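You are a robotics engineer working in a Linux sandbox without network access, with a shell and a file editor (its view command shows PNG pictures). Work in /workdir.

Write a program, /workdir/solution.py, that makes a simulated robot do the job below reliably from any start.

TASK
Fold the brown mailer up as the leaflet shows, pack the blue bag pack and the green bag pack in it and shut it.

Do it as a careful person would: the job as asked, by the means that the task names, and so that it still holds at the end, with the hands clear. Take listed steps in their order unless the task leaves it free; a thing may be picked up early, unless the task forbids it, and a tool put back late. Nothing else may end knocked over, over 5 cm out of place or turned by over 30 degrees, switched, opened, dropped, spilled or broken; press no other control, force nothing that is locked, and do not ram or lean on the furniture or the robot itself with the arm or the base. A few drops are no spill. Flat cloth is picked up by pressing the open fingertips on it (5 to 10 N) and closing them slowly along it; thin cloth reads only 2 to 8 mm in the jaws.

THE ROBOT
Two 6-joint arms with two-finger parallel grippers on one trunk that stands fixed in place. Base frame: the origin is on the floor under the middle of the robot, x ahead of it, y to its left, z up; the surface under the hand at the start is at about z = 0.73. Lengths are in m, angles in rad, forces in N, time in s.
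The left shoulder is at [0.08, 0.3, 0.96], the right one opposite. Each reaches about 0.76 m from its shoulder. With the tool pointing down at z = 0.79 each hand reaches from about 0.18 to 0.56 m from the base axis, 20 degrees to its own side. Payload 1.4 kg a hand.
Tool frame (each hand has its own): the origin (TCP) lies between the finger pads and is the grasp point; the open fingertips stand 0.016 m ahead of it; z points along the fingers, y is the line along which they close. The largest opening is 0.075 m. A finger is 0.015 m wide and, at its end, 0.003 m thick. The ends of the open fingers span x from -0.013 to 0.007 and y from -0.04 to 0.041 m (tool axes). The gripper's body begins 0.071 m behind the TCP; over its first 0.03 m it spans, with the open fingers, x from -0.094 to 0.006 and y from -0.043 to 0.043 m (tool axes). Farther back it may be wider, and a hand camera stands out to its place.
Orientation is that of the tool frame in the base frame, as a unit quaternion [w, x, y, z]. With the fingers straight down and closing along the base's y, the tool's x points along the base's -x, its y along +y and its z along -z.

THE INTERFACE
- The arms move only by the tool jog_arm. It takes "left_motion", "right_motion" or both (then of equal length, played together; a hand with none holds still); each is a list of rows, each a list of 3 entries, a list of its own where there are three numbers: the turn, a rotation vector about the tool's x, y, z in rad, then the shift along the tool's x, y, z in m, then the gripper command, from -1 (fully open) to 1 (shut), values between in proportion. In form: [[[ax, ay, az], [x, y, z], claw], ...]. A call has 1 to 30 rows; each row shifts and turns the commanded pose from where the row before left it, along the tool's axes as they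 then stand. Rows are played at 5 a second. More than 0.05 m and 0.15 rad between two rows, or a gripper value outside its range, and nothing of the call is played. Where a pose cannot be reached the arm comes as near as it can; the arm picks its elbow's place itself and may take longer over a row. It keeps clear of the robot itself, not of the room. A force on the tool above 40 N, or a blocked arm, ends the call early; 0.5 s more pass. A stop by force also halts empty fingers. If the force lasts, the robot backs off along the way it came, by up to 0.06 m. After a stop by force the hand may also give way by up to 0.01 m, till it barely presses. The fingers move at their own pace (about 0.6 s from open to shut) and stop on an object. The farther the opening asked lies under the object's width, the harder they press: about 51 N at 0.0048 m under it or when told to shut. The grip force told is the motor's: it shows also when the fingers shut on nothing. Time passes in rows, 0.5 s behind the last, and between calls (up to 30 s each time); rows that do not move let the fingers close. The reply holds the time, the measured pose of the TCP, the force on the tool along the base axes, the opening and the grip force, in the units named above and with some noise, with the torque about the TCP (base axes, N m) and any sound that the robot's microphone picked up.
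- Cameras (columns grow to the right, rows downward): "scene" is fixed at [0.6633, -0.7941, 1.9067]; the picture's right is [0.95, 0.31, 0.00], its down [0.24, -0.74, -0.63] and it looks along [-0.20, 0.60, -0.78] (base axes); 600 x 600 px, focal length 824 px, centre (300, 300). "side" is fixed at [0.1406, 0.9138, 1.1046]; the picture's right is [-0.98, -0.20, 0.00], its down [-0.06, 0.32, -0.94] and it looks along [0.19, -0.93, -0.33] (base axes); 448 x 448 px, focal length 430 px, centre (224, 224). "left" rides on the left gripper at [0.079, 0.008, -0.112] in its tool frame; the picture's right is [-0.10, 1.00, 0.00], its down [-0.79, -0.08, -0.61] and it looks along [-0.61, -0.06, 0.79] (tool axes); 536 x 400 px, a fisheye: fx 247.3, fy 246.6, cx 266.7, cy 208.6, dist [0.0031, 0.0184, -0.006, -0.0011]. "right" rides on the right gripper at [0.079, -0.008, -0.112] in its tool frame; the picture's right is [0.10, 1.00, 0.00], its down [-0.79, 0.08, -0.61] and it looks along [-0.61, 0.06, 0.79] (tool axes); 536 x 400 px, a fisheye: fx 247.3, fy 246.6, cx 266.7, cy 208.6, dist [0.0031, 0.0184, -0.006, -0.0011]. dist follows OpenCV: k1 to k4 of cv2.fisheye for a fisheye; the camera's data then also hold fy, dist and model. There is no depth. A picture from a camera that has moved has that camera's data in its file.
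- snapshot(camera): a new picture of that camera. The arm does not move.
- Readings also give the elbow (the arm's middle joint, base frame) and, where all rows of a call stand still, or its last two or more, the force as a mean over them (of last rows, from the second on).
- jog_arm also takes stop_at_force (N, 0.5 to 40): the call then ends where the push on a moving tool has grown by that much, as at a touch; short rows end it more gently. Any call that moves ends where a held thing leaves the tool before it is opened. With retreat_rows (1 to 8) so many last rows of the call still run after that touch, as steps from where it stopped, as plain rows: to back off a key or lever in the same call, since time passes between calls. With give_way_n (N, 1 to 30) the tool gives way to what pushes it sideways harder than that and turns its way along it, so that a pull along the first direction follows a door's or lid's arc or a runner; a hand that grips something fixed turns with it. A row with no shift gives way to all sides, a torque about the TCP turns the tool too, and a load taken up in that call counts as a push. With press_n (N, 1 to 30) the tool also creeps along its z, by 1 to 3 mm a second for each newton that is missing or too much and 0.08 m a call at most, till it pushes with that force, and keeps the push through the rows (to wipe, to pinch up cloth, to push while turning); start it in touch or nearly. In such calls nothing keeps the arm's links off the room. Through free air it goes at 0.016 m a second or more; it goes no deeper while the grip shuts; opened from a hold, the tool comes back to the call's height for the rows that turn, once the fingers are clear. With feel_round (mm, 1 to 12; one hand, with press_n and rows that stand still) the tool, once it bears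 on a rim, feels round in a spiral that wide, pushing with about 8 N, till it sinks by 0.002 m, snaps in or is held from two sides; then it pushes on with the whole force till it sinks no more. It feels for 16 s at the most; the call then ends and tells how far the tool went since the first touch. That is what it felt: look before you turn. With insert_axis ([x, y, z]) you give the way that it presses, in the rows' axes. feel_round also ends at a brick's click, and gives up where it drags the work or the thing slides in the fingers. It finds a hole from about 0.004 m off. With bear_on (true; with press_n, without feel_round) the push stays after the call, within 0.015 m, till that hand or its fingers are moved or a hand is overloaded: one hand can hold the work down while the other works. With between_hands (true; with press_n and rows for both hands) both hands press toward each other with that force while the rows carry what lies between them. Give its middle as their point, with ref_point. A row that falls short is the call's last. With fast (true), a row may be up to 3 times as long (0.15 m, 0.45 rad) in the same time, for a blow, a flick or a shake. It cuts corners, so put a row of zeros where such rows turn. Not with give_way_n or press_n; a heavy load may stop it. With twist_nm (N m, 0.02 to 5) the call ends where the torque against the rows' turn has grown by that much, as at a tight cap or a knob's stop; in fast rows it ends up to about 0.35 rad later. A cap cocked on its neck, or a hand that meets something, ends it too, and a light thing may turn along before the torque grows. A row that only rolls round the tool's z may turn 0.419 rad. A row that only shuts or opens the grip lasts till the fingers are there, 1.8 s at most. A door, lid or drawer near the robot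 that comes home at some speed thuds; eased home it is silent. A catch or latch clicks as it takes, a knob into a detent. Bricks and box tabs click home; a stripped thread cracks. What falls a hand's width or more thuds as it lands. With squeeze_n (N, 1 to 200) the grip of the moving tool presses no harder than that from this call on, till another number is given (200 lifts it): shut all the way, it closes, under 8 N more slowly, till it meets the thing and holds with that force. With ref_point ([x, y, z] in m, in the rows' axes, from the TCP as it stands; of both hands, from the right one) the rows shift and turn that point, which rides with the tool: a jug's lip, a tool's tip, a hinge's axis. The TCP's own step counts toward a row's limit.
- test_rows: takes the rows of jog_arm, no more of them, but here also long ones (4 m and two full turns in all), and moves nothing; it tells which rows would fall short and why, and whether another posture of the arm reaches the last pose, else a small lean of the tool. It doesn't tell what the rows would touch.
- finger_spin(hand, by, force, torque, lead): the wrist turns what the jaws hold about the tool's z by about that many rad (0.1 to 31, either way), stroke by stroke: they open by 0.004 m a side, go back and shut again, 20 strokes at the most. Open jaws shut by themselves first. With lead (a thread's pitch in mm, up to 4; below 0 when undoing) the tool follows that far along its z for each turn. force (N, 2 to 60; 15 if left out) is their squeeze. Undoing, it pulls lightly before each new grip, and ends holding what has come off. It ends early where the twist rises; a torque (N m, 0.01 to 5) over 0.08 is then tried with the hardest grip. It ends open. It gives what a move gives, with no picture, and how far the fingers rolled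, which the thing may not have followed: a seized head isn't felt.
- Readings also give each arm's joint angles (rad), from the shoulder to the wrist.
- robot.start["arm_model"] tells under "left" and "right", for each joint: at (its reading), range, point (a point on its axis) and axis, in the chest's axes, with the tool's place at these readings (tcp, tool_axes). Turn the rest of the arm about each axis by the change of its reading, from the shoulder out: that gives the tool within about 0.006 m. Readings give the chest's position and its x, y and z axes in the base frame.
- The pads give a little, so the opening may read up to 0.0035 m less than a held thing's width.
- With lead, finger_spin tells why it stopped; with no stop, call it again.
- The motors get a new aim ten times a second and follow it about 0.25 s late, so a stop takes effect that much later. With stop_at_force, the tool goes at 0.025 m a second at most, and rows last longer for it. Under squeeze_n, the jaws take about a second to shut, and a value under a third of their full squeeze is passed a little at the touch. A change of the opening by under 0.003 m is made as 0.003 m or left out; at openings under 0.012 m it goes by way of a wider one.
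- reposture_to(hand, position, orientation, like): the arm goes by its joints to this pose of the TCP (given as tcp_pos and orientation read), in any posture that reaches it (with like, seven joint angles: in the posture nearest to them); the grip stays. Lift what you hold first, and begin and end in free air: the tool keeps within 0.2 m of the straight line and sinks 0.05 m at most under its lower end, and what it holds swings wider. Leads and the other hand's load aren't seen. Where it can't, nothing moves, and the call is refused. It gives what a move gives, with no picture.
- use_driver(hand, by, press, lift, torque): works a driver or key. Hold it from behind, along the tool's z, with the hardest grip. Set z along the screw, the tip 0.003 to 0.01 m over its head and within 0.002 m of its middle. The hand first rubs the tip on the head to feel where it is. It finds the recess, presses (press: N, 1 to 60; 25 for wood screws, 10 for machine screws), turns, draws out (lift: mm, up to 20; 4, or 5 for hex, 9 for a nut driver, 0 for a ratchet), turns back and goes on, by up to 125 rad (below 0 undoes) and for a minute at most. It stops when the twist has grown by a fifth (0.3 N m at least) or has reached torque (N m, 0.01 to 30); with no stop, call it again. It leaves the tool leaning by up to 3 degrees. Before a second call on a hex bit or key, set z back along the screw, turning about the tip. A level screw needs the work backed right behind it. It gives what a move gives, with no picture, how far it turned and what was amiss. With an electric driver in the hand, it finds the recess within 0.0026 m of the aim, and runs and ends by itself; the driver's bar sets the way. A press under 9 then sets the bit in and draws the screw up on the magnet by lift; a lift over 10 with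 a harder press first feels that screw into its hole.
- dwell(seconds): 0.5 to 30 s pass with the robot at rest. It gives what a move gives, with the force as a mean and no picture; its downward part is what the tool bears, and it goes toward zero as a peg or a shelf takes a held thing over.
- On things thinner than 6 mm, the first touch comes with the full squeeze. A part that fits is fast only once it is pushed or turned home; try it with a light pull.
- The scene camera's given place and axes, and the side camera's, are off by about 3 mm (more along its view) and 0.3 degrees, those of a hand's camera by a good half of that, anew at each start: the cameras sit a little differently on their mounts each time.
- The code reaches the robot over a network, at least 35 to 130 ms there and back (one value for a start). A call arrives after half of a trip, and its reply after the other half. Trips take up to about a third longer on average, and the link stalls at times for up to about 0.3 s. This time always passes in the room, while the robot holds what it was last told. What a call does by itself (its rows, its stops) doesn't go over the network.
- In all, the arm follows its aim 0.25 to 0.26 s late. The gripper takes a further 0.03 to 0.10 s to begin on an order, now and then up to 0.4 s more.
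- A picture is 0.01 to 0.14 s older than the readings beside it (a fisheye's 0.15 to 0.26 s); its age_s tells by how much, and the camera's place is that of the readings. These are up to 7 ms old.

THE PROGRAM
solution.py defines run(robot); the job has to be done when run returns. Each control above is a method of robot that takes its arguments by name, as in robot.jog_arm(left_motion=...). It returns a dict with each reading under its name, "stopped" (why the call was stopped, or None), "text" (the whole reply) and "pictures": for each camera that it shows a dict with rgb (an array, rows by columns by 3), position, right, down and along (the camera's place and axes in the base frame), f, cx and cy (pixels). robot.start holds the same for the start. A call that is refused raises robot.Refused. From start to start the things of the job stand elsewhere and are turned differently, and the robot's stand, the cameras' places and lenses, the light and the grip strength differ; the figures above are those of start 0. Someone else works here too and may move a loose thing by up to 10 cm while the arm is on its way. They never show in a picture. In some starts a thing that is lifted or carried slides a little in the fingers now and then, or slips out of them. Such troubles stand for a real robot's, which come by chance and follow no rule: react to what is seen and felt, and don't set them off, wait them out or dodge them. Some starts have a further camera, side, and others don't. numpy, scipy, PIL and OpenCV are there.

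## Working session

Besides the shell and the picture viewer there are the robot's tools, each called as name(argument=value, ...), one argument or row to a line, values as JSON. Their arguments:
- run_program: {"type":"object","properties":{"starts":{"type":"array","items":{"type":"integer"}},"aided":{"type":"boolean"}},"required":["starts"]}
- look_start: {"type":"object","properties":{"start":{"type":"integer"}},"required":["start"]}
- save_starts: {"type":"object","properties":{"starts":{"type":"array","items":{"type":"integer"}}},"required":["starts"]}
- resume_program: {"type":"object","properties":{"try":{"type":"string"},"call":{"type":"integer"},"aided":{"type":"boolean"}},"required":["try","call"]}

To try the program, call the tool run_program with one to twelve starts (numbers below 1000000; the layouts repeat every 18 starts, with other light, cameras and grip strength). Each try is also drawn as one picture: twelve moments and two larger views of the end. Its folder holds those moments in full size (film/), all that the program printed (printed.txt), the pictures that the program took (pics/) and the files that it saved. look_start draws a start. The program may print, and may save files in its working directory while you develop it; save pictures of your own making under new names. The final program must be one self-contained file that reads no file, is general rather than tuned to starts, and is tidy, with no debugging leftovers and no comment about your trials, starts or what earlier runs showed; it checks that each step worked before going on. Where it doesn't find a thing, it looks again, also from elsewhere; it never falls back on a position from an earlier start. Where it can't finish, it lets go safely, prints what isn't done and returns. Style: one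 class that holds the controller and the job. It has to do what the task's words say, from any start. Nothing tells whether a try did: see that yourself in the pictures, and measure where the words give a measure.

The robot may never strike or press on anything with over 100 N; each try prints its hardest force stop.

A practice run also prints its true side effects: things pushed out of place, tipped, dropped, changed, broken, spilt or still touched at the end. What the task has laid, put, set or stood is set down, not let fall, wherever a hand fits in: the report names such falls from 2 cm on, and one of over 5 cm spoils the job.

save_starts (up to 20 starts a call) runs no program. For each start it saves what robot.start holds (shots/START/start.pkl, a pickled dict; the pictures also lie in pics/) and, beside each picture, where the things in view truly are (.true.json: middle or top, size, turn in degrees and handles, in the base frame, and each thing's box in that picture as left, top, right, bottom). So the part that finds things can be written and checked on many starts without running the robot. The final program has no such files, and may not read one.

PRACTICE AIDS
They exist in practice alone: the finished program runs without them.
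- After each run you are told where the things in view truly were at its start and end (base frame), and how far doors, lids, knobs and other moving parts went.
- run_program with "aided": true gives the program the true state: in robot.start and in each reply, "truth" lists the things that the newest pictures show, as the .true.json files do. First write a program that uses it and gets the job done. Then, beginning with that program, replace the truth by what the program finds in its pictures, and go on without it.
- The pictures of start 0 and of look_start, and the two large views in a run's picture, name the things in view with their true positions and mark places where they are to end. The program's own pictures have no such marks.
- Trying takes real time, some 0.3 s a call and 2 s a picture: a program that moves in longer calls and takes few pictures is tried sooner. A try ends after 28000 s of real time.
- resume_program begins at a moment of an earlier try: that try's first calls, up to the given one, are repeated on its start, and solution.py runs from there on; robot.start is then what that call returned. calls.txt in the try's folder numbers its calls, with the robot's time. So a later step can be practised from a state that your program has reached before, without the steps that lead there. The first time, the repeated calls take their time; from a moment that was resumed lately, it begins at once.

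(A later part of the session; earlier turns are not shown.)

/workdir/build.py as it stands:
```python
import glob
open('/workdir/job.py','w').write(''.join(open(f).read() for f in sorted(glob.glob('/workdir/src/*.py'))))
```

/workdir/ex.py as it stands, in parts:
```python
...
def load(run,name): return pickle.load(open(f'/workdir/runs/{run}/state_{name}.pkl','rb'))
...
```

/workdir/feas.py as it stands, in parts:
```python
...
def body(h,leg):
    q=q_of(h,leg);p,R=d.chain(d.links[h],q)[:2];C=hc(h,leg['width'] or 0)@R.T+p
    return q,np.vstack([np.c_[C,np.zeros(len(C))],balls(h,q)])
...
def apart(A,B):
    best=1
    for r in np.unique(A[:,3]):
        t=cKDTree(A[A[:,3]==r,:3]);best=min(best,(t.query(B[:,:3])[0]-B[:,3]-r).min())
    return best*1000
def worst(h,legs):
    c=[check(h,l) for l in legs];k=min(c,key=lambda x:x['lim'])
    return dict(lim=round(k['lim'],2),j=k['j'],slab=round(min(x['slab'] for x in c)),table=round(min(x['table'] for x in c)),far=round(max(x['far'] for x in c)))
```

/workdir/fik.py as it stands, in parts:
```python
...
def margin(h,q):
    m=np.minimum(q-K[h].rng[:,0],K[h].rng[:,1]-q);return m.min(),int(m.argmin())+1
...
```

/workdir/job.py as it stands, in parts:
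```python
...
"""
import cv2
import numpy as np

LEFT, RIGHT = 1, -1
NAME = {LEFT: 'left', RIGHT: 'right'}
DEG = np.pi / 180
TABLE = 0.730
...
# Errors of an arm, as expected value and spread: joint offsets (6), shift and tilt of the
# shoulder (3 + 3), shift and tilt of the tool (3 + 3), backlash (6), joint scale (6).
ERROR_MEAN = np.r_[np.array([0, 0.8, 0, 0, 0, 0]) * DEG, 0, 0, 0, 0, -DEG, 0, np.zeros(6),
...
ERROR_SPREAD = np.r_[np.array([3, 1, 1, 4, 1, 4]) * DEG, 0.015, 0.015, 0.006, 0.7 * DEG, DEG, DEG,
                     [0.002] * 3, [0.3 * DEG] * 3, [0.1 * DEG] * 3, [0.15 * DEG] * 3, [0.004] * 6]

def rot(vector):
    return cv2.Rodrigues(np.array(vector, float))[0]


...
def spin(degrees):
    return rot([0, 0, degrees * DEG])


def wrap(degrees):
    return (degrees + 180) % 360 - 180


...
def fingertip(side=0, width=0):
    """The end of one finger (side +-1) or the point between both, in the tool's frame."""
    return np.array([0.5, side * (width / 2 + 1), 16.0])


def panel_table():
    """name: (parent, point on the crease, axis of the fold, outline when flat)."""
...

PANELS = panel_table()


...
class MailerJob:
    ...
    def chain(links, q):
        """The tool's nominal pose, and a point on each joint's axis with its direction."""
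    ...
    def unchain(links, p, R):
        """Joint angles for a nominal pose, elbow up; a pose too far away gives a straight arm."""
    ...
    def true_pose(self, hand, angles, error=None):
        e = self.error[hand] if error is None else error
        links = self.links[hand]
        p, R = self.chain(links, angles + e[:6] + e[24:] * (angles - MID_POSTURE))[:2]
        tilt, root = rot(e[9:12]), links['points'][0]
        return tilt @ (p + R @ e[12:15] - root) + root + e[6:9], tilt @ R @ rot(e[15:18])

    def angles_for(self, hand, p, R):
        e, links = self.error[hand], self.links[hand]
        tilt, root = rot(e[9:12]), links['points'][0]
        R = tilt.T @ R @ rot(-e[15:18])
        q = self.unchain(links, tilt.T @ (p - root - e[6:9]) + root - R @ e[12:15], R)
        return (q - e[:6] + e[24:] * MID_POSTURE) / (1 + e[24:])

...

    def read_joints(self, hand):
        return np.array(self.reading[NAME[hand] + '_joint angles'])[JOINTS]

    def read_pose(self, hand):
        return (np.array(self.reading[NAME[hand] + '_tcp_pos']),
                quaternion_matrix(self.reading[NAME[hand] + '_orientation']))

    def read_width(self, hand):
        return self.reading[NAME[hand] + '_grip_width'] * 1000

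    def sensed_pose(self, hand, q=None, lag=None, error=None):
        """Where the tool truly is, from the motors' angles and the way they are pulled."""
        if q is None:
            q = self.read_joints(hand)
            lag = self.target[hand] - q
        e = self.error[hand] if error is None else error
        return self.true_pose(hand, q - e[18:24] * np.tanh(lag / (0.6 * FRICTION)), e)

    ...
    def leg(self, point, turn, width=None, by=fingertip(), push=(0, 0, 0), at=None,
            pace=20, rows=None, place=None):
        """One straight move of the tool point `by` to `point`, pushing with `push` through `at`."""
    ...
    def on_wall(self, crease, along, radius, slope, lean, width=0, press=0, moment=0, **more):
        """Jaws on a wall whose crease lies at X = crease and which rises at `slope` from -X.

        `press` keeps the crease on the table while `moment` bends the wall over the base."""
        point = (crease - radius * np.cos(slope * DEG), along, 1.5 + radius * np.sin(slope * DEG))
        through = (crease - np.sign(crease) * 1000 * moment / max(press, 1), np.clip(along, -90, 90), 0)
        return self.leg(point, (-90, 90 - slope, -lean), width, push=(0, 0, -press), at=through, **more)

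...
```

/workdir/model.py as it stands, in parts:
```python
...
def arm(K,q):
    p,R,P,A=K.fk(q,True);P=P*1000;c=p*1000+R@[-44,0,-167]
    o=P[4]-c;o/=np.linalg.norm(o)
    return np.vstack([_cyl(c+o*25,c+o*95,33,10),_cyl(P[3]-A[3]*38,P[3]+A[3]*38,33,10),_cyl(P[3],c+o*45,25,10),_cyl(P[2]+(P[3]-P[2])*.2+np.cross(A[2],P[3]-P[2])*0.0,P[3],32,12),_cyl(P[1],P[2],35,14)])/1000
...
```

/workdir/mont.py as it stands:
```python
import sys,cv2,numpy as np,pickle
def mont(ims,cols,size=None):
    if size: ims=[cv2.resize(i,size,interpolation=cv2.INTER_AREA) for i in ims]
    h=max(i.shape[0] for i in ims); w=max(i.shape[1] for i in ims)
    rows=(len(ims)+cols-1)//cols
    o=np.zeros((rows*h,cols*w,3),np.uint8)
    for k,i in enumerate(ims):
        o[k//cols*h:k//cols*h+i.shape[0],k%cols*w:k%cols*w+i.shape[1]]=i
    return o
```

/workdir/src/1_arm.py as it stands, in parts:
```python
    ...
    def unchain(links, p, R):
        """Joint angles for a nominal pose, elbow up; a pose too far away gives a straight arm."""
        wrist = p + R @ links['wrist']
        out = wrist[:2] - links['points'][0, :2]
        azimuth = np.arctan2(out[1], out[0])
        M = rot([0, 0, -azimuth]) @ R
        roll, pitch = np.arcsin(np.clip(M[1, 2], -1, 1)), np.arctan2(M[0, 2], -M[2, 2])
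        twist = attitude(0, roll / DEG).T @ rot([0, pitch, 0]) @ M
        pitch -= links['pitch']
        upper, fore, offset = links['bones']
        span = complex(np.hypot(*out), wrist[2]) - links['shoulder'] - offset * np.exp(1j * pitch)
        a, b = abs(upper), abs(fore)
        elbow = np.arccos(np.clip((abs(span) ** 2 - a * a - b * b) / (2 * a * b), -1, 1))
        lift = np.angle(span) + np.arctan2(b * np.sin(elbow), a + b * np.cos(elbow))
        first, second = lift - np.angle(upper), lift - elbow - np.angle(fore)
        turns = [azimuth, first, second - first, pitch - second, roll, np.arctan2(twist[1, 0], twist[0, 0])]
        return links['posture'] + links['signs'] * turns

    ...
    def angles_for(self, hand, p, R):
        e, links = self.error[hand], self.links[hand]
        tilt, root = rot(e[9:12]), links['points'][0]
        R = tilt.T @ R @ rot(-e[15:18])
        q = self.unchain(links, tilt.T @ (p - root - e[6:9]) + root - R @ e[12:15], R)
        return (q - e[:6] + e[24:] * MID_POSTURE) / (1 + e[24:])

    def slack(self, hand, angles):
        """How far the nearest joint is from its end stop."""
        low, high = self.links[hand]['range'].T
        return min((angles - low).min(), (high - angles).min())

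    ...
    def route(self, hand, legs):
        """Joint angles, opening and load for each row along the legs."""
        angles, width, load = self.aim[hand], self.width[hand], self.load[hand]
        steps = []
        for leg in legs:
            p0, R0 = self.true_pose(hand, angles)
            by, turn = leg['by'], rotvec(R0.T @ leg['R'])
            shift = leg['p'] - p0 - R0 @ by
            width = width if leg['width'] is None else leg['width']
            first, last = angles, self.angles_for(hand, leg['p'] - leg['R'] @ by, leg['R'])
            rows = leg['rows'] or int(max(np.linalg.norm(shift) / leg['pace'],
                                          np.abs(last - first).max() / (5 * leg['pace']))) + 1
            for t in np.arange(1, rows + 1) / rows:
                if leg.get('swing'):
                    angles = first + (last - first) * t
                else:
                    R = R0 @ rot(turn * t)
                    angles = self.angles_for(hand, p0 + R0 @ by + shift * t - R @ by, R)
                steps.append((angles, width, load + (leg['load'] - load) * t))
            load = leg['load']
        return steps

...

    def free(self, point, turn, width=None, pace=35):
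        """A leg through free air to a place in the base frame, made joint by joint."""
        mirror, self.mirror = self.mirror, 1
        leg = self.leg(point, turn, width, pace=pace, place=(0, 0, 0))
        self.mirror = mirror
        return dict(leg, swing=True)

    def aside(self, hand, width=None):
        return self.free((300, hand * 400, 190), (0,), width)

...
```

View /workdir/v/a.png

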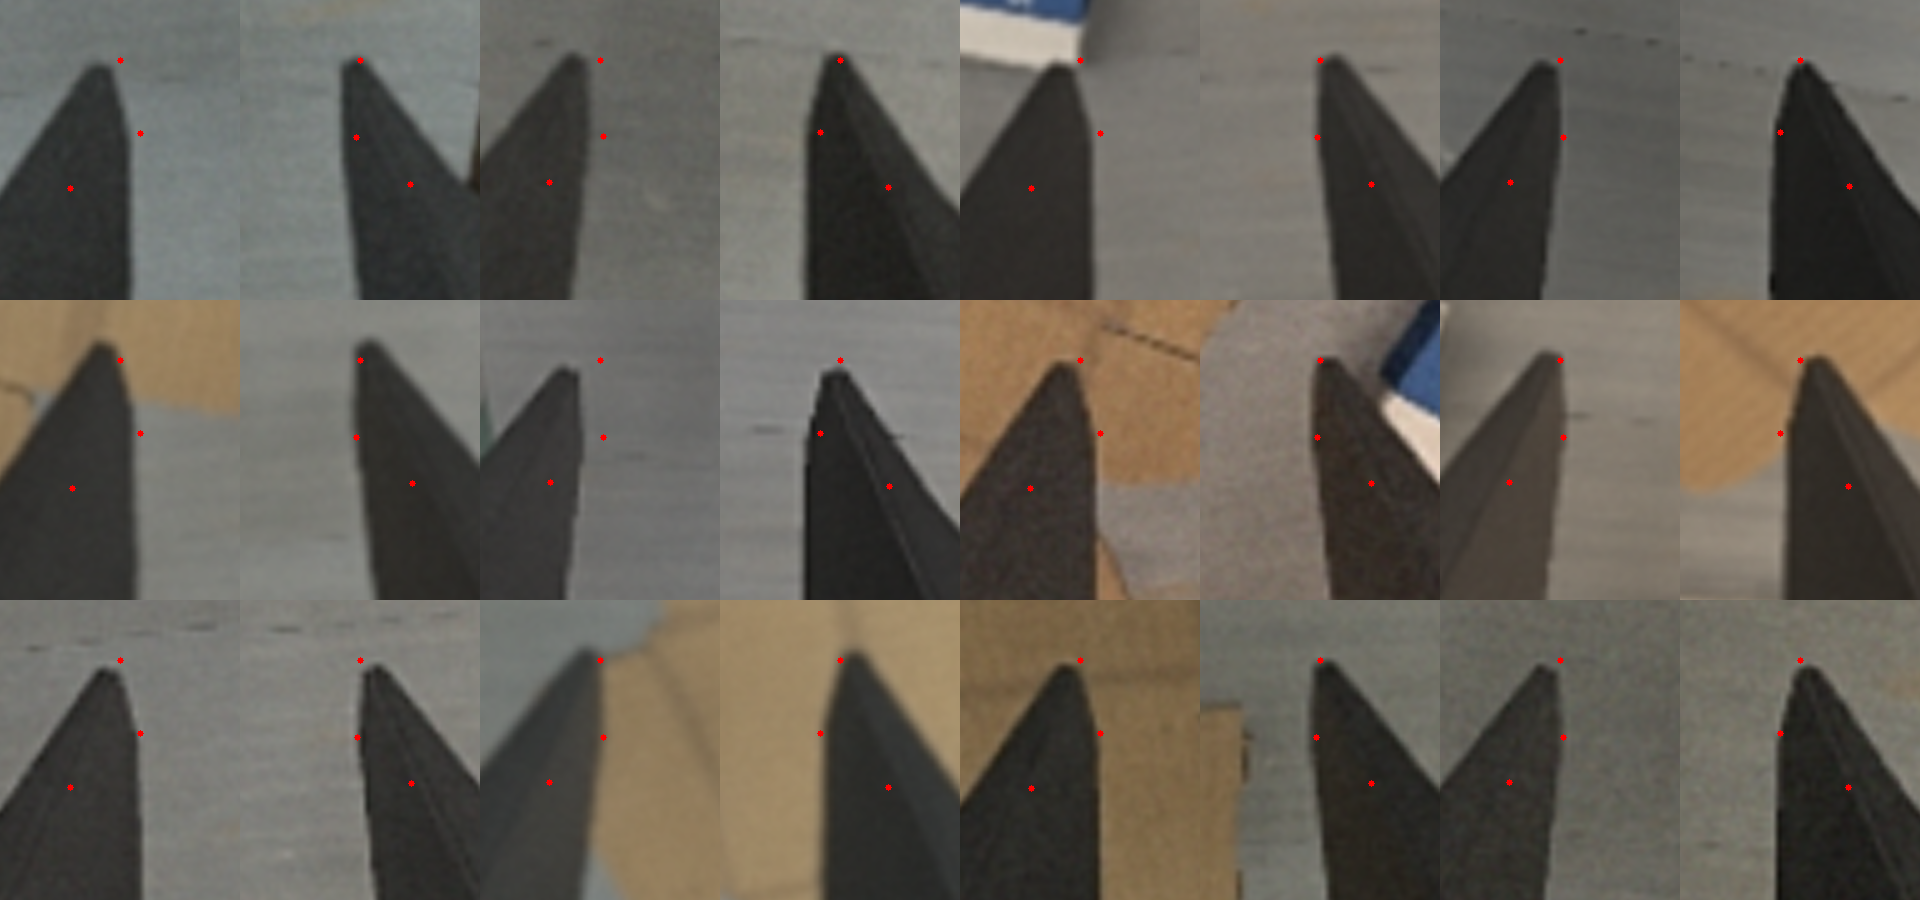

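```bash
cd /workdir && python3 - <<'EOF'
s=open('src/0_head.py').read()
s=s.replace("import cv2\nimport numpy as np\n","from types import SimpleNamespace\n\nimport cv2\nimport numpy as np\n")
s=s.replace("""# shoulder (3 + 3), shift and tilt of the tool (3 + 3), backlash (6), joint scale (6).""","""# shoulder (3 + 3), shift and tilt of the camera (3 + 3), backlash (6), joint scale (6).""")
s=s.replace("[0.002] * 3, [0.3 * DEG] * 3,","0.0012, 0.0012, 0.003, [0.2 * DEG] * 3,")
s=s.replace("""PANELS = panel_table()
""",'''def rim_points(outline, step=6):
    """Points along an outline, corners included, and the outward normal at each."""
    points, normals = [], []
    corners = np.c_[outline, np.zeros(len(outline))]
    for a, b in zip(corners, np.roll(corners, -1, 0)):
        count = int(np.linalg.norm(b - a) / step) + 1
        points += [a + (b - a) * i / count for i in range(count)]
        normals += [np.cross(b - a, [0, 0, 1]) / np.linalg.norm(b - a) * (i > 0) for i in range(count)]
    return np.array(points), np.array(normals)


def panel_poses(angles):
    """Turn and shift that take each panel from the flat blank to its folded place."""
    poses = {'base': (np.eye(3), np.array([0, 0, 1.5]))}
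    for name, (parent, crease, axis, _) in list(PANELS.items())[1:]:
        (R, t), fold, crease = poses[parent], rot(np.r_[axis, 0] * angles[name] * DEG), np.r_[crease, 0]
        poses[name] = R @ fold, R @ (crease - fold @ crease) + t
    return poses


def flat_shape(points, margin=0):
    """Which points (X, Y) lie on the flat blank, grown by a margin."""
    image = np.zeros((700, 700), np.uint8)
    for *_, outline in PANELS.values():
        cv2.fillPoly(image, [np.round(np.add(outline, 350)).astype(np.int32)], 1)
    image = cv2.morphologyEx(image, cv2.MORPH_CLOSE, np.ones((5, 5)))
    depth = cv2.distanceTransform(image, cv2.DIST_L2, 5) - cv2.distanceTransform(1 - image, cv2.DIST_L2, 5)
    index = np.clip(np.round(points[..., :2] + 350), 0, 699).astype(int)
    return depth[index[..., 1], index[..., 0]] > -margin


def project(view, points):
    """Pixels of points given in mm in the base frame, with z counted from the table."""
    x, y, z = np.moveaxis((points - view.origin) @ view.axes, -1, 0)
    lens = view.lens
    if lens.get('model') == 'fisheye':
        radius = np.hypot(x, y) + 1e-9
        angle = np.minimum(np.arctan2(radius, z), 1.6)
        scale = angle * np.polyval([*lens['dist'][::-1], 1], angle ** 2) / radius
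    else:
        scale = 1 / np.maximum(z, 1)
    return np.stack([lens['cx'] + lens['f'] * x * scale, lens['cy'] + lens.get('fy', lens['f']) * y * scale], -1)


def sample(image, pixels):
    """The image at pixels (rows x columns x 2), NaN outside it."""
    return cv2.remap(image, pixels.astype(np.float32), None, cv2.INTER_LINEAR, borderValue=(np.nan,) * 4)


def plan_grid(step, near, far, left, height=0):
    x, y = np.meshgrid(np.arange(near, far, step), np.arange(-left, left + 1, step), indexing='ij')
    return np.stack([x, y, np.full(x.shape, height)], -1).astype(float)


def jacobian(function, x, steps):
    """The value, and its change for one step of each variable."""
    value = function(x)
    return value, np.array([(function(x + step * 0.01) - value) * 100 for step in np.diag(steps)]).T


PANELS = panel_table()
RIMS = {name: rim_points(panel[3]) for name, panel in PANELS.items()}
BLANK_MIDDLE = np.array([55.0, 0, 0])
''')
open('src/0_head.py','w').write(s)
s=open('src/1_arm.py').read()
s=s.replace("return tilt @ (p + R @ e[12:15] - root) + root + e[6:9], tilt @ R @ rot(e[15:18])","return tilt @ (p - root) + root + e[6:9], tilt @ R")
s=s.replace("""        R = tilt.T @ R @ rot(-e[15:18])
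        q = self.unchain(links, tilt.T @ (p - root - e[6:9]) + root - R @ e[12:15], R)
""","""        q = self.unchain(links, tilt.T @ (p - root - e[6:9]) + root, tilt.T @ R)
""")
s=s.replace("""    def read_joints(self""",'''    def balls(self, hand, angles, width):
        """Spheres (x, y, z above the table, radius; mm) that cover the hand and the arm."""
        p, R, points, _ = self.chain(self.links[hand], angles)
        finger = np.array([(0, 1, 12, 6), (-5, 2, 3, 11), (-10, 3, -8, 16), (-18, 5, -22, 23),
                           (-45, 7, -35, 21), (-15, 9, -47, 22), (-78, 9, -46, 21)]) + [0, width / 2, 0, 0]
        half = np.vstack([finger, [(-18, 22, -72, 26), (-70, 22, -72, 26)]])
        tool = np.vstack([half, half * [1, -1, 1, 1], [(-44, 0, z, 31) for z in (-110, -145, -180)],
                          [(20, 0, -120, 10), (50, 0, -120, 10), (83, 8 * hand, -119, 18)]])
        wrist = R @ [-44, 0, -167]
        shoulder, elbow, pitch, roll = (points[1:5] - p) * 1000
        motor = (roll - wrist) / np.linalg.norm(roll - wrist)
        limbs = [(wrist + 35 * motor, wrist + 72 * motor, 2, 38), (pitch, wrist + 45 * motor, 2, 40),
                 (elbow, pitch, 7, 38), (shoulder, elbow, 7, 42)]
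        balls = np.vstack([np.c_[tool[:, :3] @ R.T, tool[:, 3]]] +
                          [np.c_[np.linspace(a, b, count), [radius] * count] for a, b, count, radius in limbs])
        p_true, R_true = self.true_pose(hand, angles)
        balls[:, :3] = balls[:, :3] @ R @ R_true.T + (p_true - [0, 0, TABLE]) * 1000
        return balls

    def read_joints(self''')
open('src/1_arm.py','w').write(s)
EOF
cat > src/2_sight.py <<'EOF'

    # ----------------------------------------------------------------------- sight

    def picture(self, camera):
        """A picture with its camera's pose, its colours as shares of brightness, and what blocks it."""
        lens = self.robot.snapshot(camera=camera)['pictures'][camera]
        rgb = cv2.GaussianBlur(lens['rgb'].astype(np.float32), (0, 0), 0.7)
        total = rgb.sum(2) + 40
        view = SimpleNamespace(lens=lens, light=total / 3, tint=rgb / total[..., None],
                               warmth=(rgb[..., 0] - rgb[..., 2]) / total,
                               origin=(np.array(lens['position']) - [0, 0, TABLE]) * 1000,
                               axes=np.array([lens['right'], lens['down'], lens['along']]).T)
        for hand, name in NAME.items():
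            if name == camera:
                p, R = self.read_pose(hand)
                q = self.read_joints(hand)
                view.arm = hand, q, self.target[hand] - q, R.T @ (lens['position'] - p), R.T @ view.axes
                view.origin, view.axes = self.camera_pose(*view.arm)
        balls = np.vstack([self.balls(hand, self.read_joints(hand), self.read_width(hand)) for hand in NAME])
        view.balls = balls[np.linalg.norm(balls[:, :3] - view.origin, axis=1) > balls[:, 3] + 5]
        return view

    def camera_pose(self, hand, q, lag, offset, axes, error=None):
        e = self.error[hand] if error is None else error
        p, R = self.sensed_pose(hand, q, lag, e)
        return (p + R @ (offset + axes @ e[12:15]) - [0, 0, TABLE]) * 1000, R @ axes @ rot(e[15:18])

    @staticmethod
    def blocked(origin, balls, points):
        """Which points the arms or the robot's stand hide from a camera at `origin`."""
        rays = points - origin
        length = np.linalg.norm(rays, axis=-1, keepdims=True)
        along = np.clip(rays / length @ (balls[:, :3] - origin).T, 0, None)
        hidden = (((balls[:, :3] - origin) ** 2).sum(1) - along ** 2 < (balls[:, 3] + 3) ** 2).any(-1)
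        for height in (50, 90, 130):
            level = origin + rays * np.clip((height - origin[2]) / np.minimum(rays[..., 2:], -1), 0, 1)
            hidden |= (level[..., 0] < 175) & (np.abs(level[..., 1]) < 440)
        return hidden

    def plan_view(self, view, grid, image):
        """An image's values at the points of a grid, less their median; NaN where they are hidden."""
        pixels = project(view, grid)
        values = sample(image, pixels)
        hidden = self.blocked(view.origin, view.balls, grid) | ~(sample(view.light, pixels) > 30)
        values[hidden] = np.nan
        return values if hidden.all() else values - np.nanmedian(values, axis=(0, 1))

    def card_map(self, view, grid):
        """+1 where a grid point shows brown card, -1 where it does not, 0 where it is not seen."""
        warmth = self.plan_view(view, grid, view.warmth)
        if np.isnan(warmth).all():
            return np.zeros(warmth.shape, np.float32)
        return np.nan_to_num(np.clip((warmth - np.nanpercentile(warmth, 25) - 0.075) / 0.025, -1, 1))

    @staticmethod
    def rims(place, angles):
        """Points along all panels' edges in the base frame, with their outward and face normals."""
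        turn, parts = spin(place[2]), []
        for name, (R, t) in panel_poses(angles).items():
            points, outward = RIMS[name]
            R = turn @ R
            parts.append((points @ R.T + turn @ t + [*place[:2], 0], outward @ R.T, np.tile(R[:, 2], (len(points), 1))))
        return [np.vstack(part) for part in zip(*parts)]

    def find_edges(self, view, place, angles, reach):
        """Where the outline that the mailer should show against the table is really seen."""
        points, outward, face = self.rims(place, angles)
        eye = view.origin - points
        shift = -1.5 * np.sign((eye * outward).sum(1) * (eye * face).sum(1))[:, None]
        middle, pixels = project(view, points), project(view, points + shift * face)
        along = project(view, points + np.cross(face, outward)) - middle
        normal = along[:, ::-1] * [1, -1] / (np.linalg.norm(along, axis=1, keepdims=True) + 1e-9)
        normal *= np.sign(((project(view, points + outward) - middle) * normal).sum(1, keepdims=True))
        cover = np.zeros(view.light.shape, np.float32)
        for polygon in np.split(middle, np.cumsum([len(rim[0]) for rim in RIMS.values()])[:-1]):
            cv2.fillPoly(cover, [np.clip(polygon * 8, -1e5, 1e5).astype(np.int32)], 1, shift=3)
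        gap = np.maximum(3 * view.lens['f'] / np.linalg.norm(eye, axis=1), 2)[:, None, None] * [[1], [1.6], [2.2]]
        clear = (sample(cover, pixels[:, None] + normal[:, None] * gap) < 0.5).all(1)
        index = np.flatnonzero(clear & outward.any(1) & ~self.blocked(view.origin, view.balls, points))
        if not len(index):
            return index, shift[index], pixels[index], normal[index], np.zeros(0, bool)
        pixels, normal = pixels[index], normal[index]
        steps = np.arange(-reach - 1.5, reach + 1.6, 0.5)
        lines = pixels[:, None] + normal[:, None] * steps[:, None]
        warmth, light = sample(view.warmth, lines), sample(view.light, lines)
        drop = np.nan_to_num(warmth[:, :-4] - warmth[:, 4:]) * (light[:, 4:] > 35)
        peak = drop[:, 1:-1].argmax(1) + 1
        before, top, after = (drop[np.arange(len(peak)), peak + i] for i in (-1, 0, 1))
        offset = steps[peak + 2] + np.clip((before - after) / np.minimum(before - 2 * top + after, -1e-6) / 4, -0.5, 0.5)
        return index, shift[index], pixels + normal * offset[:, None], normal, top > 0.03

    def fit_outline(self, scene, spread, reaches):
        """Fit the variables of `scene`, which gives views, place and angles, to the edges seen.

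        Returns the variables, the share of the outline that agrees, and its length in points."""
        x = np.zeros(len(spread))
        for reach in reaches:
            views, place, angles = scene(x)
            edges = [self.find_edges(view, place, angles, reach) for view in views]
            strong = np.concatenate([edge[4] for edge in edges])

            def misses(x):
                views, place, angles = scene(x)
                points, _, face = self.rims(place, angles)
                return np.concatenate([((project(view, points[index] + shift * face[index]) - seen) * normal).sum(1)
                                       for view, (index, shift, seen, normal, _) in zip(views, edges)])

            miss, slope = jacobian(misses, x, spread)
            prior, step = 1 + reach ** 2 / 10, np.zeros(len(x))
            for _ in range(4):
                weighted = slope.T * strong / (1 + ((miss + slope @ step) / max(0.6, reach / 5)) ** 2)
                step = -np.linalg.solve(weighted @ slope + prior * np.eye(len(x)), weighted @ miss + prior * x / spread)
            x = x + step * spread
        agree = strong & (np.abs(misses(x)) < 1.5)
        return x, agree.sum() / max(len(agree), 1), len(agree)

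    def fit_place(self, views, place, reaches, loose=()):
        """Refine the mailer's place, and the angles of the `loose` panels."""
        def scene(x):
            return views, place + x[:3], {**self.angle, **{n: self.angle[n] + d for n, d in zip(loose, x[3:])}}

        x, share, count = self.fit_outline(scene, np.array([10, 10, 4] + [5] * len(loose), float), reaches)
        return (*scene(x)[1:], share, count)

    def search_flat(self, views):
        """The place at which the flat blank best covers the card seen in the views."""
        grid, patch = plan_grid(6, -150, 1050, 600), plan_grid(6, -300, 301, 300)
        card = sum(self.card_map(view, grid) for view in views)
        shape = flat_shape(patch) * 2.0 - flat_shape(patch, 30)
        best = (-np.inf,)
        for turn in range(-180, 180, 4):
            turned = cv2.warpAffine(shape.astype(np.float32), cv2.getRotationMatrix2D((50, 50), turn, 1), shape.shape)
            _, score, _, (column, row) = cv2.minMaxLoc(cv2.matchTemplate(card, turned, cv2.TM_CCORR))
            best = max(best, (score, *grid[row + 50, column + 50, :2], turn))
        return np.array(best[1:], float)
EOF
cat > t1.py <<'EOF'
import build,pickle,sys,json,time,glob
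from job import *
np.set_printoptions(precision=1,suppress=True,linewidth=200)
def mk(i):
    s=pickle.load(open(f'shots/{i}/start.pkl','rb'))
    class Rb:
        start=s
        def snapshot(camera): return s
    d=MailerJob(Rb);T={}
    for f in glob.glob(f'shots/{i}/pics/*.true.json'):
        for t in json.load(open(f))['things']: T[t['name']]=t
    m=T['brown mailer'];return d,T,np.array([m['centre'][0]*1000,m['centre'][1]*1000,wrap(m['yaw']+90)])
if __name__=='__main__':
  for i in range(18):
    d,T,tp=mk(i);t=time.time();v=d.picture('scene');p=d.search_flat([v]);t1=time.time()-t;q,_,sh,n=d.fit_place([v],p,(8,5,3,2,2))
    print(i,tp,p-tp,q-tp,round(sh,2),n,'%.1f %.1f'%(t1,time.time()-t))
EOF
python3 t1.py
```

```text
0 [349.  43. 158.] [-1. -1.  2.] [-2.9 -1.2  0.3] 0.97 188 0.2 0.2
1 [295. -28. -33.] [5. 4. 1.] [ 4.6  2.9 -0.4] 0.95 134 0.1 0.2
2 [435. -49. -68.] [-3.  1.  0.] [-4.7 -3.1  0.3] 0.98 171 0.1 0.2
3 [485. -23.   0.] [ 1. -1.  0.] [-0.5  1.6 -0.1] 0.98 193 0.1 0.2
4 [333. -14.  20.] [3. 8. 0.] [5.  5.6 0.2] 0.99 235 0.1 0.2
5 [ 353.  128. -128.] [ 1. -2.  0.] [ 2.5 -1.8 -0.4] 0.97 178 0.1 0.2
6 [421. -64. -60.] [-1. 10.  0.] [0.5 9.2 0.2] 0.94 231 0.1 0.2
7 [428. -45.  14.] [-8.  9. -2.] [-4.7  1.7 -0.5] 0.97 195 0.1 0.2
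8 [447.  58. -51.] [ 3.  2. -1.] [ 1.9 -0.2 -0.5] 1.0 207 0.1 0.2
9 [533. -47. 137.] [ -5. -13.  -1.] [-1.  -6.2  0.4] 0.75 237 0.1 0.2
10 [370.  41. -17.] [8. 7. 1.] [ 7.8  5.7 -0.4] 0.9 236 0.1 0.2
11 [447. -26. -33.] [-3.  8.  1.] [-0.7  7.8  0.1] 0.92 204 0.1 0.2
12 [422. 109. 109.] [-8. -1. -1.] [-5.8  0.2 -0.4] 0.99 234 0.1 0.2
13 [429. -93. 127.] [ 3. -3.  1.] [-0.8 -1.7 -0.2] 0.97 235 0.2 0.2
14 [445.  -3.  19.] [-7.  3.  1.] [-6.6  3.4  0.4] 0.98 233 0.1 0.2
15 [390.  56. -14.] [ 6. -2.  2.] [ 2.5 -3.8  0.2] 0.83 216 0.1 0.1
16 [ 508. -143.  119.] [ 2. -1.  1.] [ 0.6 -0.2  0.2] 0.96 234 0.1 0.2
17 [479.  60.  32.] [1. 0. 0.] [ 0.8 -0.8 -0.5] 0.98 234 0.1 0.1
```

```bash
cd /workdir && cat > t2.py <<'EOF'
from t1 import *
from mont import mont
ims=[]
for i in (0,1,2,4,7,9,11,12,15):
    d,T,tp=mk(i)
    for c,n in (('scene','blue'),('left','blue'),('scene','green'),('right','green')):
        v=d.picture(c);t=T.get(n+' bag pack')
        if not t: ims.append(np.zeros((150,150,3),np.uint8));continue
        g=plan_grid(1.4,-105,105,104.9,17)[:150,:150]@spin(t['yaw']).T+[t['centre'][0]*1000,t['centre'][1]*1000,0]
        u=project(v,g);im=sample(v.lens['rgb'][:,:,::-1].copy(),u);tt=sample(v.tint,u)
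        b=d.blocked(v.origin,v.balls,g);im[b&(np.indices(b.shape).sum(0)%6==0)]=(0,0,255)
        if c=='scene': print(i,n,(np.nanmedian(tt[55:95,60:90],axis=(0,1))*100).round(),(np.nanmedian(tt,axis=(0,1))*100).round())
        ims.append(im)
cv2.imwrite('v/a.png',mont(ims,12))
EOF
python3 t2.py
```

```text
0 blue [21. 29. 41.] [30. 31. 31.]
0 green [24. 38. 27.] [30. 31. 30.]
1 blue [20. 29. 41.] [32. 31. 29.]
1 green [26. 28. 24.] [30. 29. 27.]
2 blue [22. 29. 39.] [28. 29. 29.]
2 green [24. 37. 25.] [30. 30. 28.]
4 blue [20. 28. 38.] [31. 30. 29.]
4 green [25. 36. 25.] [31. 30. 28.]
7 blue [20. 29. 41.] [31. 31. 30.]
7 green [24. 39. 25.] [31. 31. 29.]
9 blue [20. 29. 41.] [31. 32. 30.]
9 green [25. 38. 26.] [31. 31. 29.]
11 blue [22. 27. 31.] [31. 30. 28.]
11 green [26. 39. 25.] [33. 31. 28.]
12 blue [21. 29. 41.] [31. 31. 30.]
12 green [23. 38. 26.] [30. 30. 29.]
15 blue [18. 27. 40.] [30. 30. 29.]
15 green [23. 38. 25.] [31. 30. 29.]
```

View /workdir/v/a.png

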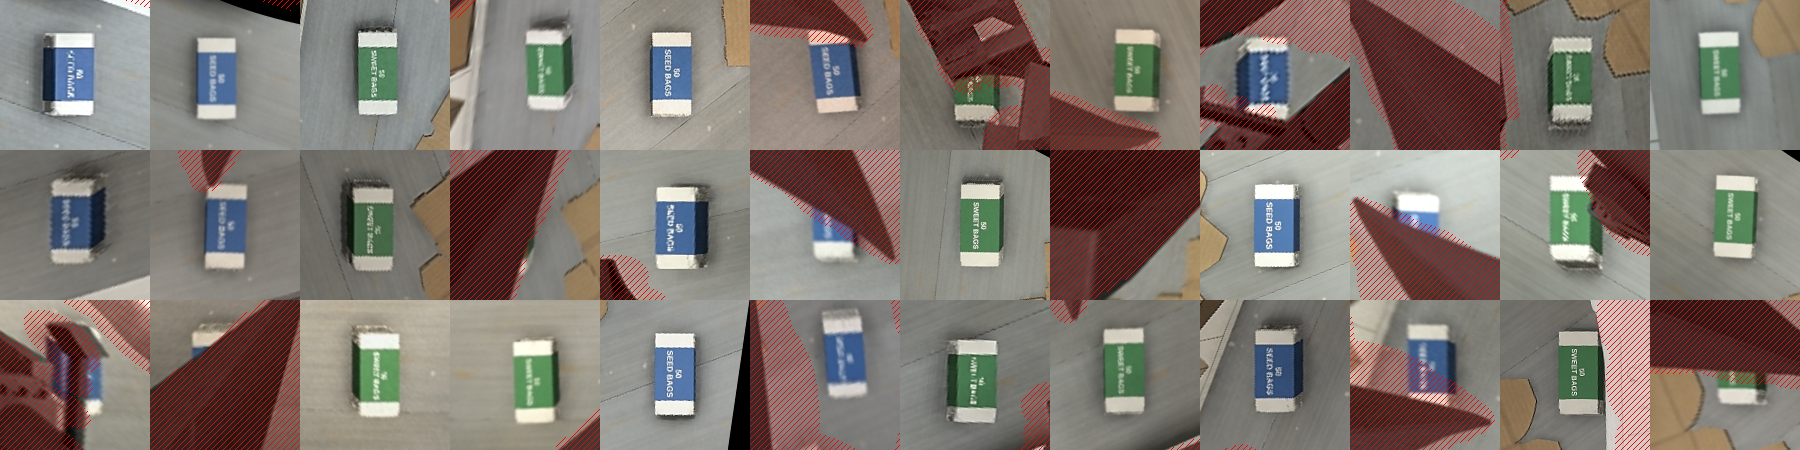

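```bash
cd /workdir && cat > s1.py <<'EOF'
from feas import *
F=lambda w:f"{w['lim']:.2f}j{w['j']}s{min(w['slab'],99)}"
for x in (380,420,470):
  for psi in (40,50,60,75,90,100,110):
    o=[]
    for y in (-120,-50,20,90):
        d.place=np.array([x,y,psi],float)
        L=[d.leg((-42,45,6),(-90,r,-12),75,fingertip(1,75)) for r in (3,-8)]
        R=[d.leg((X,-66,4.5),(-90,66,0),26,fingertip(-1,24)) for X in (-140,-93)]+[d.on_wall(-54,-66,41,s,0) for s in (28,60,90)]
        o.append(f"y{y} {F(worst(1,L))} {F(worst(-1,R))} g{apart(body(1,L[0])[1],body(-1,R[2])[1]):.0f}")
    print(x,psi,*o,sep=' | ')
EOF
python3 s1.py
```

```text
380 | 40 | y-120 0.77j4s40 0.09j4s-10 g21 | y-50 1.00j4s40 -0.38j4s-30 g20 | y20 1.15j3s40 -0.58j4s-36 g19 | y90 0.89j3s40 -0.43j4s-36 g18
380 | 50 | y-120 0.65j4s31 0.42j5s17 g21 | y-50 0.92j4s31 0.15j4s16 g20 | y20 1.11j4s31 -0.12j4s5 g20 | y90 0.95j3s31 -0.17j4s0 g19
380 | 60 | y-120 0.48j4s28 0.39j5s53 g21 | y-50 0.83j4s28 0.47j5s53 g21 | y20 1.03j4s27 0.33j4s53 g20 | y90 0.99j3s27 0.18j4s53 g20
380 | 75 | y-120 0.21j3s23 0.39j5s99 g36 | y-50 0.67j4s32 0.39j5s99 g21 | y20 0.91j4s32 0.45j5s99 g21 | y90 1.07j3s32 0.33j4s99 g20
380 | 90 | y-120 0.20j4s24 0.25j4s99 g53 | y-50 0.46j4s45 0.38j5s99 g22 | y20 0.77j4s45 0.39j5s99 g21 | y90 0.97j4s45 0.08j4s99 g21
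380 | 100 | y-120 0.17j4s30 -0.32j4s99 g55 | y-50 0.20j4s57 0.11j4s99 g22 | y20 0.67j4s57 0.25j4s99 g22 | y90 0.88j4s57 0.08j4s99 g21
380 | 110 | y-120 0.14j4s42 -0.43j4s99 g25 | y-50 0.14j4s72 -0.29j4s99 g-1 | y20 0.57j4s73 -0.10j4s99 g8 | y90 0.80j4s73 0.08j4s99 g12
420 | 40 | y-120 0.68j4s80 0.22j4s9 g21 | y-50 0.94j4s80 -0.14j4s-5 g20 | y20 1.07j4s80 -0.30j4s-11 g19 | y90 1.02j3s80 -0.22j4s-11 g19
420 | 50 | y-120 0.52j4s71 0.45j5s57 g21 | y-50 0.86j4s71 0.32j4s53 g20 | y20 1.05j4s71 0.09j4s45 g20 | y90 1.10j3s71 0.03j4s40 g19
420 | 60 | y-120 0.21j3s63 0.40j5s93 g29 | y-50 0.76j4s67 0.48j5s93 g21 | y20 0.98j4s67 0.49j4s93 g20 | y90 1.13j4s67 0.32j4s93 g20
420 | 75 | y-120 0.21j3s53 0.39j5s99 g52 | y-50 0.56j4s72 0.39j5s99 g21 | y20 0.84j4s72 0.35j4s99 g21 | y90 1.02j4s72 0.08j4s99 g20
420 | 90 | y-120 0.21j3s51 0.02j4s99 g69 | y-50 0.21j3s82 0.36j4s99 g25 | y20 0.69j4s85 0.07j4s99 g21 | y90 0.90j4s85 0.08j4s99 g21
420 | 100 | y-120 0.18j4s57 -0.31j4s99 g51 | y-50 0.19j4s87 -0.13j4s99 g28 | y20 0.57j4s97 0.08j4s99 g22 | y90 0.81j4s97 0.09j4s99 g21
420 | 110 | y-120 0.15j4s67 -0.44j4s99 g40 | y-50 0.16j4s98 -0.30j4s99 g9 | y20 0.44j4s99 -0.12j4s99 g0 | y90 0.71j4s99 0.09j4s99 g1
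470 | 40 | y-120 0.37j3s99 0.38j4s52 g20 | y-50 0.80j4s99 0.10j4s44 g20 | y20 0.95j4s99 -0.03j4s40 g19 | y90 1.04j4s99 0.01j4s38 g19
470 | 50 | y-120 0.21j3s99 0.49j5s99 g36 | y-50 0.74j4s99 0.51j4s99 g20 | y20 0.96j4s99 0.31j4s96 g20 | y90 1.06j4s99 0.07j4s90 g19
470 | 60 | y-120 0.21j3s97 0.42j5s99 g54 | y-50 0.61j4s99 0.42j4s99 g21 | y20 0.88j4s99 0.23j4s99 g20 | y90 1.04j4s99 0.08j4s99 g20
470 | 75 | y-120 0.21j3s85 0.35j4s99 g76 | y-50 0.21j3s99 0.15j4s99 g27 | y20 0.72j4s99 0.08j4s99 g21 | y90 0.93j4s99 0.09j4s99 g20
470 | 90 | y-120 0.21j3s82 -0.13j4s99 g82 | y-50 0.21j3s99 0.08j4s99 g48 | y20 0.52j4s99 0.08j4s99 g21 | y90 0.78j4s99 0.09j4s99 g21
470 | 100 | y-120 0.20j4s86 -0.31j4s99 g51 | y-50 0.21j3s99 -0.13j4s99 g24 | y20 0.21j3s99 0.09j4s99 g1 | y90 0.68j4s99 0.09j4s99 g1
470 | 110 | y-120 0.17j4s95 -0.44j4s99 g34 | y-50 0.18j4s99 -0.31j4s99 g3 | y20 0.19j4s99 -0.15j4s99 g0 | y90 0.55j4s99 0.05j4s99 g0
```

```bash
cd /workdir && python3 - <<'EOF'
s=open('src/1_arm.py').read()
s=s.replace("""a pose too far away gives a straight arm.""","""too far a pose overstretches the elbow.""")
s=s.replace("""        elbow = np.arccos(np.clip((abs(span) ** 2 - a * a - b * b) / (2 * a * b), -1, 1))
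""","""        cosine = max((abs(span) ** 2 - a * a - b * b) / (2 * a * b), -1)
        elbow = np.arccos(cosine) if cosine < 1 else -np.sqrt(2 * cosine - 2)
""")
s=s.replace('''    def read_joints(self''','''    def posture(self, hand, leg):
        return self.angles_for(hand, leg['p'] - leg['R'] @ leg['by'], leg['R'])

    def ease(self, hand, leg):
        """How comfortably the arm reaches a leg's end, clear of its stand: above 0.2 is good."""
        angles = self.posture(hand, leg)
        x, y, z, radius = self.balls(hand, angles, leg['width'] or 0)[:-7].T
        stand = np.linalg.norm(np.clip([x - 166, np.abs(y) - 430, np.abs(z - 90) - 35], 0, None), axis=0) - radius
        return min(self.slack(hand, angles), np.pi - 0.55 - angles[2], stand.min() / 100)

    def read_joints(self''')
s=s.replace("self.angles_for(hand, leg['p'] - leg['R'] @ by, leg['R'])\n            rows","self.posture(hand, leg)\n            rows")
a=s.index('    def free(');b=s.index('    def aside')
s=s[:a]+'''    def spot(self, point, turn, width=None, **more):
        """A leg to a place given in the base frame, in mm, with z counted from the table."""
        mirror, self.mirror = self.mirror, 1
        leg = self.leg(point, turn, width, place=(0, 0, 0), **more)
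        self.mirror = mirror
        return leg

    def free(self, point, turn, width=None, **more):
        """Such a leg through free air, made joint by joint."""
        return dict(self.spot(point, turn, width, pace=35, **more), swing=True)

'''+s[b:]
open('src/1_arm.py','w').write(s)
s=open('src/2_sight.py').read()
a=s.index('    def search_flat')
s=s[:a]+'''    @staticmethod
    def search(grid, layers, turns):
        """Best place and turn for square patterns on their maps, and its share of the top score."""
        size = len(layers[0][1])
        best = (-np.inf,)
        for turn in turns:
            matrix = cv2.getRotationMatrix2D((size // 2, size // 2), float(turn), 1)
            scores = sum(cv2.matchTemplate(np.float32(image), cv2.warpAffine(np.float32(pattern), matrix, (size, size)),
                                           cv2.TM_CCORR) for image, pattern in layers)
            _, score, _, (column, row) = cv2.minMaxLoc(scores)
            best = max(best, (score, *grid[row + size // 2, column + size // 2, :2], turn))
        return np.array(best[1:], float), best[0] / sum(np.abs(pattern).sum() for _, pattern in layers)

    def search_flat(self, views):
        """The place at which the flat blank best covers the card seen in the views."""
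        grid, patch = plan_grid(6, -150, 1050, 600), plan_grid(6, -300, 301, 300)
        card = sum(self.card_map(view, grid) for view in views)
        return self.search(grid, [(card, flat_shape(patch) * 2.0 - flat_shape(patch, 30))], range(-180, 180, 4))[0]

    def search_pack(self, name, views, near=None):
        """A pack's place and how well it matches: a coloured band between two white ends."""
        if near is None:
            step, grid, turns = 4, plan_grid(4, 80, 850, 680, 13), range(0, 180, 6)
        else:
            step, turns = 1.5, near[2] + np.arange(-20, 21, 2)
            grid = plan_grid(step, -130, 130, 130, 17) + [*near[:2], 0]
        colour = white = 0
        for view in views:
            strength = self.plan_view(view, grid, view.tint) @ PACK_TINT[name]
            colour = colour + np.nan_to_num(np.clip((strength - 0.035) / 0.015, -1, 1))
            white = white + np.nan_to_num(np.clip(self.plan_view(view, grid, np.log(view.light)) / 0.3, -1, 1))
        x, y, _ = np.abs(np.moveaxis(plan_grid(step, -72, 73, 72), -1, 0))
        band, ring, ends = (x < 38) & (y < 27.5), (x < 46) & (y < 35), (x > 40) & (x < 56) & (y < 26)
        return self.search(grid, [(np.clip(colour, -1, 1), band * 2.0 - ring), (np.clip(white, -1, 1), ends * 0.7)], turns)
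'''
open('src/2_sight.py','w').write(s)
s=open('src/0_head.py').read()
s=s.replace("BLANK_MIDDLE =","PACK_TINT = {'blue': np.array([-0.5, 0, 0.5]), 'green': np.array([-1, 2, -1]) / 3}\nBLANK_MIDDLE =")
open('src/0_head.py','w').write(s)
EOF
cat > src/3_survey.py <<'EOF'

    # ---------------------------------------------------------------------- survey

    def find_room(self, view):
        """How far ahead the leaflet stands, from the brown drawings on it; sets the working depth."""
        grid = plan_grid(4, self.place[0], 1000, 400)
        on_blank = flat_shape((grid - [*self.place[:2], 0]) @ spin(self.place[2]), 25)
        brown = cv2.erode(np.uint8(self.card_map(view, grid) > 0.5), np.ones((3, 3))) & ~on_blank
        rows = np.flatnonzero(np.cumsum(brown.sum(1)) > 12)
        middle = (self.place[:2] + spin(self.place[2])[:2] @ BLANK_MIDDLE)[0]
        self.limit = grid[rows[0], 0, 0] - 20 if len(rows) else middle + 260
        self.depth = float(np.interp(self.limit, (640, 690, 800, 840), (400, 435, 435, 465)))
EOF
cat > t2.py <<'EOF'
from t1 import *
for i in range(18):
    d,T,tp=mk(i);v=d.picture('scene');d.place=d.fit_place([v],d.search_flat([v]),(8,5,3,2,2))[0];d.find_room(v)
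    o=f'{i} mid {(d.place[:2]+spin(d.place[2])[:2]@BLANK_MIDDLE)[0]:.0f} limit {d.limit:.0f}'
    for n in('blue','green'):
        t=T.get(n+' bag pack');t0=time.time();p,sc=d.search_pack(n,[v]);tr=np.array([t['centre'][0]*1000,t['centre'][1]*1000,t['yaw']]) if t else p*np.nan
        e=p-tr;e[2]=wrap(2*e[2])/2;o+=f' | {n} {tr} {e} {sc:.2f} {time.time()-t0:.1f}s'
    print(o)
EOF
python3 t2.py; python3 -c "
from feas import *
for r in (300,500,600,700,750): print(r,d.posture(1,d.spot((r,300,50),(0,),0)))"
```

```text
0 mid 295 limit 638 | blue [283. 397.  19.] [-3.  3. -1.] 0.72 0.1s | green [537. -73.  99.] [-1.  1. -3.] 0.74 0.1s
1 mid 345 limit 608 | blue [411. 255. 143.] [5. 1. 1.] 0.77 0.1s | green [ 487. -384.   65.] [-7.  4. -5.] 0.24 0.1s
2 mid 451 limit 710 | blue [552. 258. -71.] [ 0.  2. -1.] 0.66 0.1s | green [ 317. -287.  -96.] [-1. -1.  6.] 0.72 0.1s
3 mid 540 limit 825 | blue [484. 349. 135.] [ 0. -1.  3.] 0.79 0.1s | green [ 613. -371. -159.] [  7.  11. -87.] 0.57 0.1s
4 mid 390 limit 714 | blue [328. 343. 163.] [ 4. 13. -1.] 0.75 0.1s | green [ 518. -204.   70.] [ 2.  8. -4.] 0.65 0.1s
5 mid 321 limit 699 | blue [431. 421.   2.] [ 5. -9. -2.] 0.75 0.1s | green [ 402. -294.  122.] [-14. 242.  40.] 0.17 0.2s
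6 mid 449 limit 702 | blue [ 547.  271. -121.] [-319.   77.   43.] 0.26 0.1s | green [ 423. -384. -179.] [ 1. 24. -1.] 0.28 0.1s
7 mid 477 limit 767 | blue [487. 255. 167.] [-3.  9.  1.] 0.74 0.1s | green [ 616. -266.   96.] [-8.  2. -6.] 0.66 0.1s
8 mid 483 limit 701 | blue [526. 361. -81.] [6. 3. 3.] 0.70 0.1s | green [ 437. -307.   57.] [ 3.  3. -3.] 0.73 0.1s
9 mid 492 limit 708 | blue [489. 256. -22.] [-1. -8. -2.] 0.69 0.1s | green [ 354. -359.   30.] [ -6. -21.   0.] 0.66 0.1s
10 mid 430 limit 758 | blue [437. 379.   4.] [ 7. 13. -4.] 0.74 0.1s | green [ 503. -232. -156.] [9. 8. 0.] 0.64 0.1s
11 mid 492 limit 818 | blue [602. 293.   4.] [-2. 23. -4.] 0.24 0.1s | green [ 431. -418.    2.] [ 5. 10. -2.] 0.66 0.1s
12 mid 399 limit 636 | blue [526. 440. -21.] [-2.  0. -3.] 0.75 0.1s | green [ 292. -182.  158.] [-12.  -6.  -2.] 0.68 0.1s
13 mid 395 limit 700 | blue [465. 280.  61.] [-1. -4. -1.] 0.74 0.1s | green [ 364. -437.  -19.] [ -4. -11.   1.] 0.71 0.1s
14 mid 490 limit 718 | blue [562. 377.  42.] [-6.  7.  0.] 0.75 0.1s | green [ 608. -293.  153.] [-8.  1.  3.] 0.71 0.1s
15 mid 446 limit 688 | blue [593. 278. 113.] [ 7. -2.  1.] 0.73 0.1s | green [ 508. -186.  145.] [ 4. -2. -1.] 0.68 0.1s
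16 mid 482 limit 861 | blue [609. 276. 138.] [ 3. -4.  0.] 0.78 0.1s | green [ 580. -358.  -87.] [ 0. -2. -3.] 0.71 0.1s
17 mid 527 limit 780 | blue [535. 454. -46.] [-255.   74.   58.] 0.20 0.1s | green [ 481. -231.  -61.] [-1. -1.  1.] 0.69 0.1s
300 [0.01 0.32 2.26 0.57 1.57 0.01]
500 [0.   1.   1.08 1.06 1.57 0.  ]
600 [ 0.    1.9  -0.7   1.94  1.57  0.  ]
700 [ 0.    2.26 -1.41  2.29  1.57  0.  ]
750 [ 0.    2.41 -1.7   2.44  1.57  0.  ]
```

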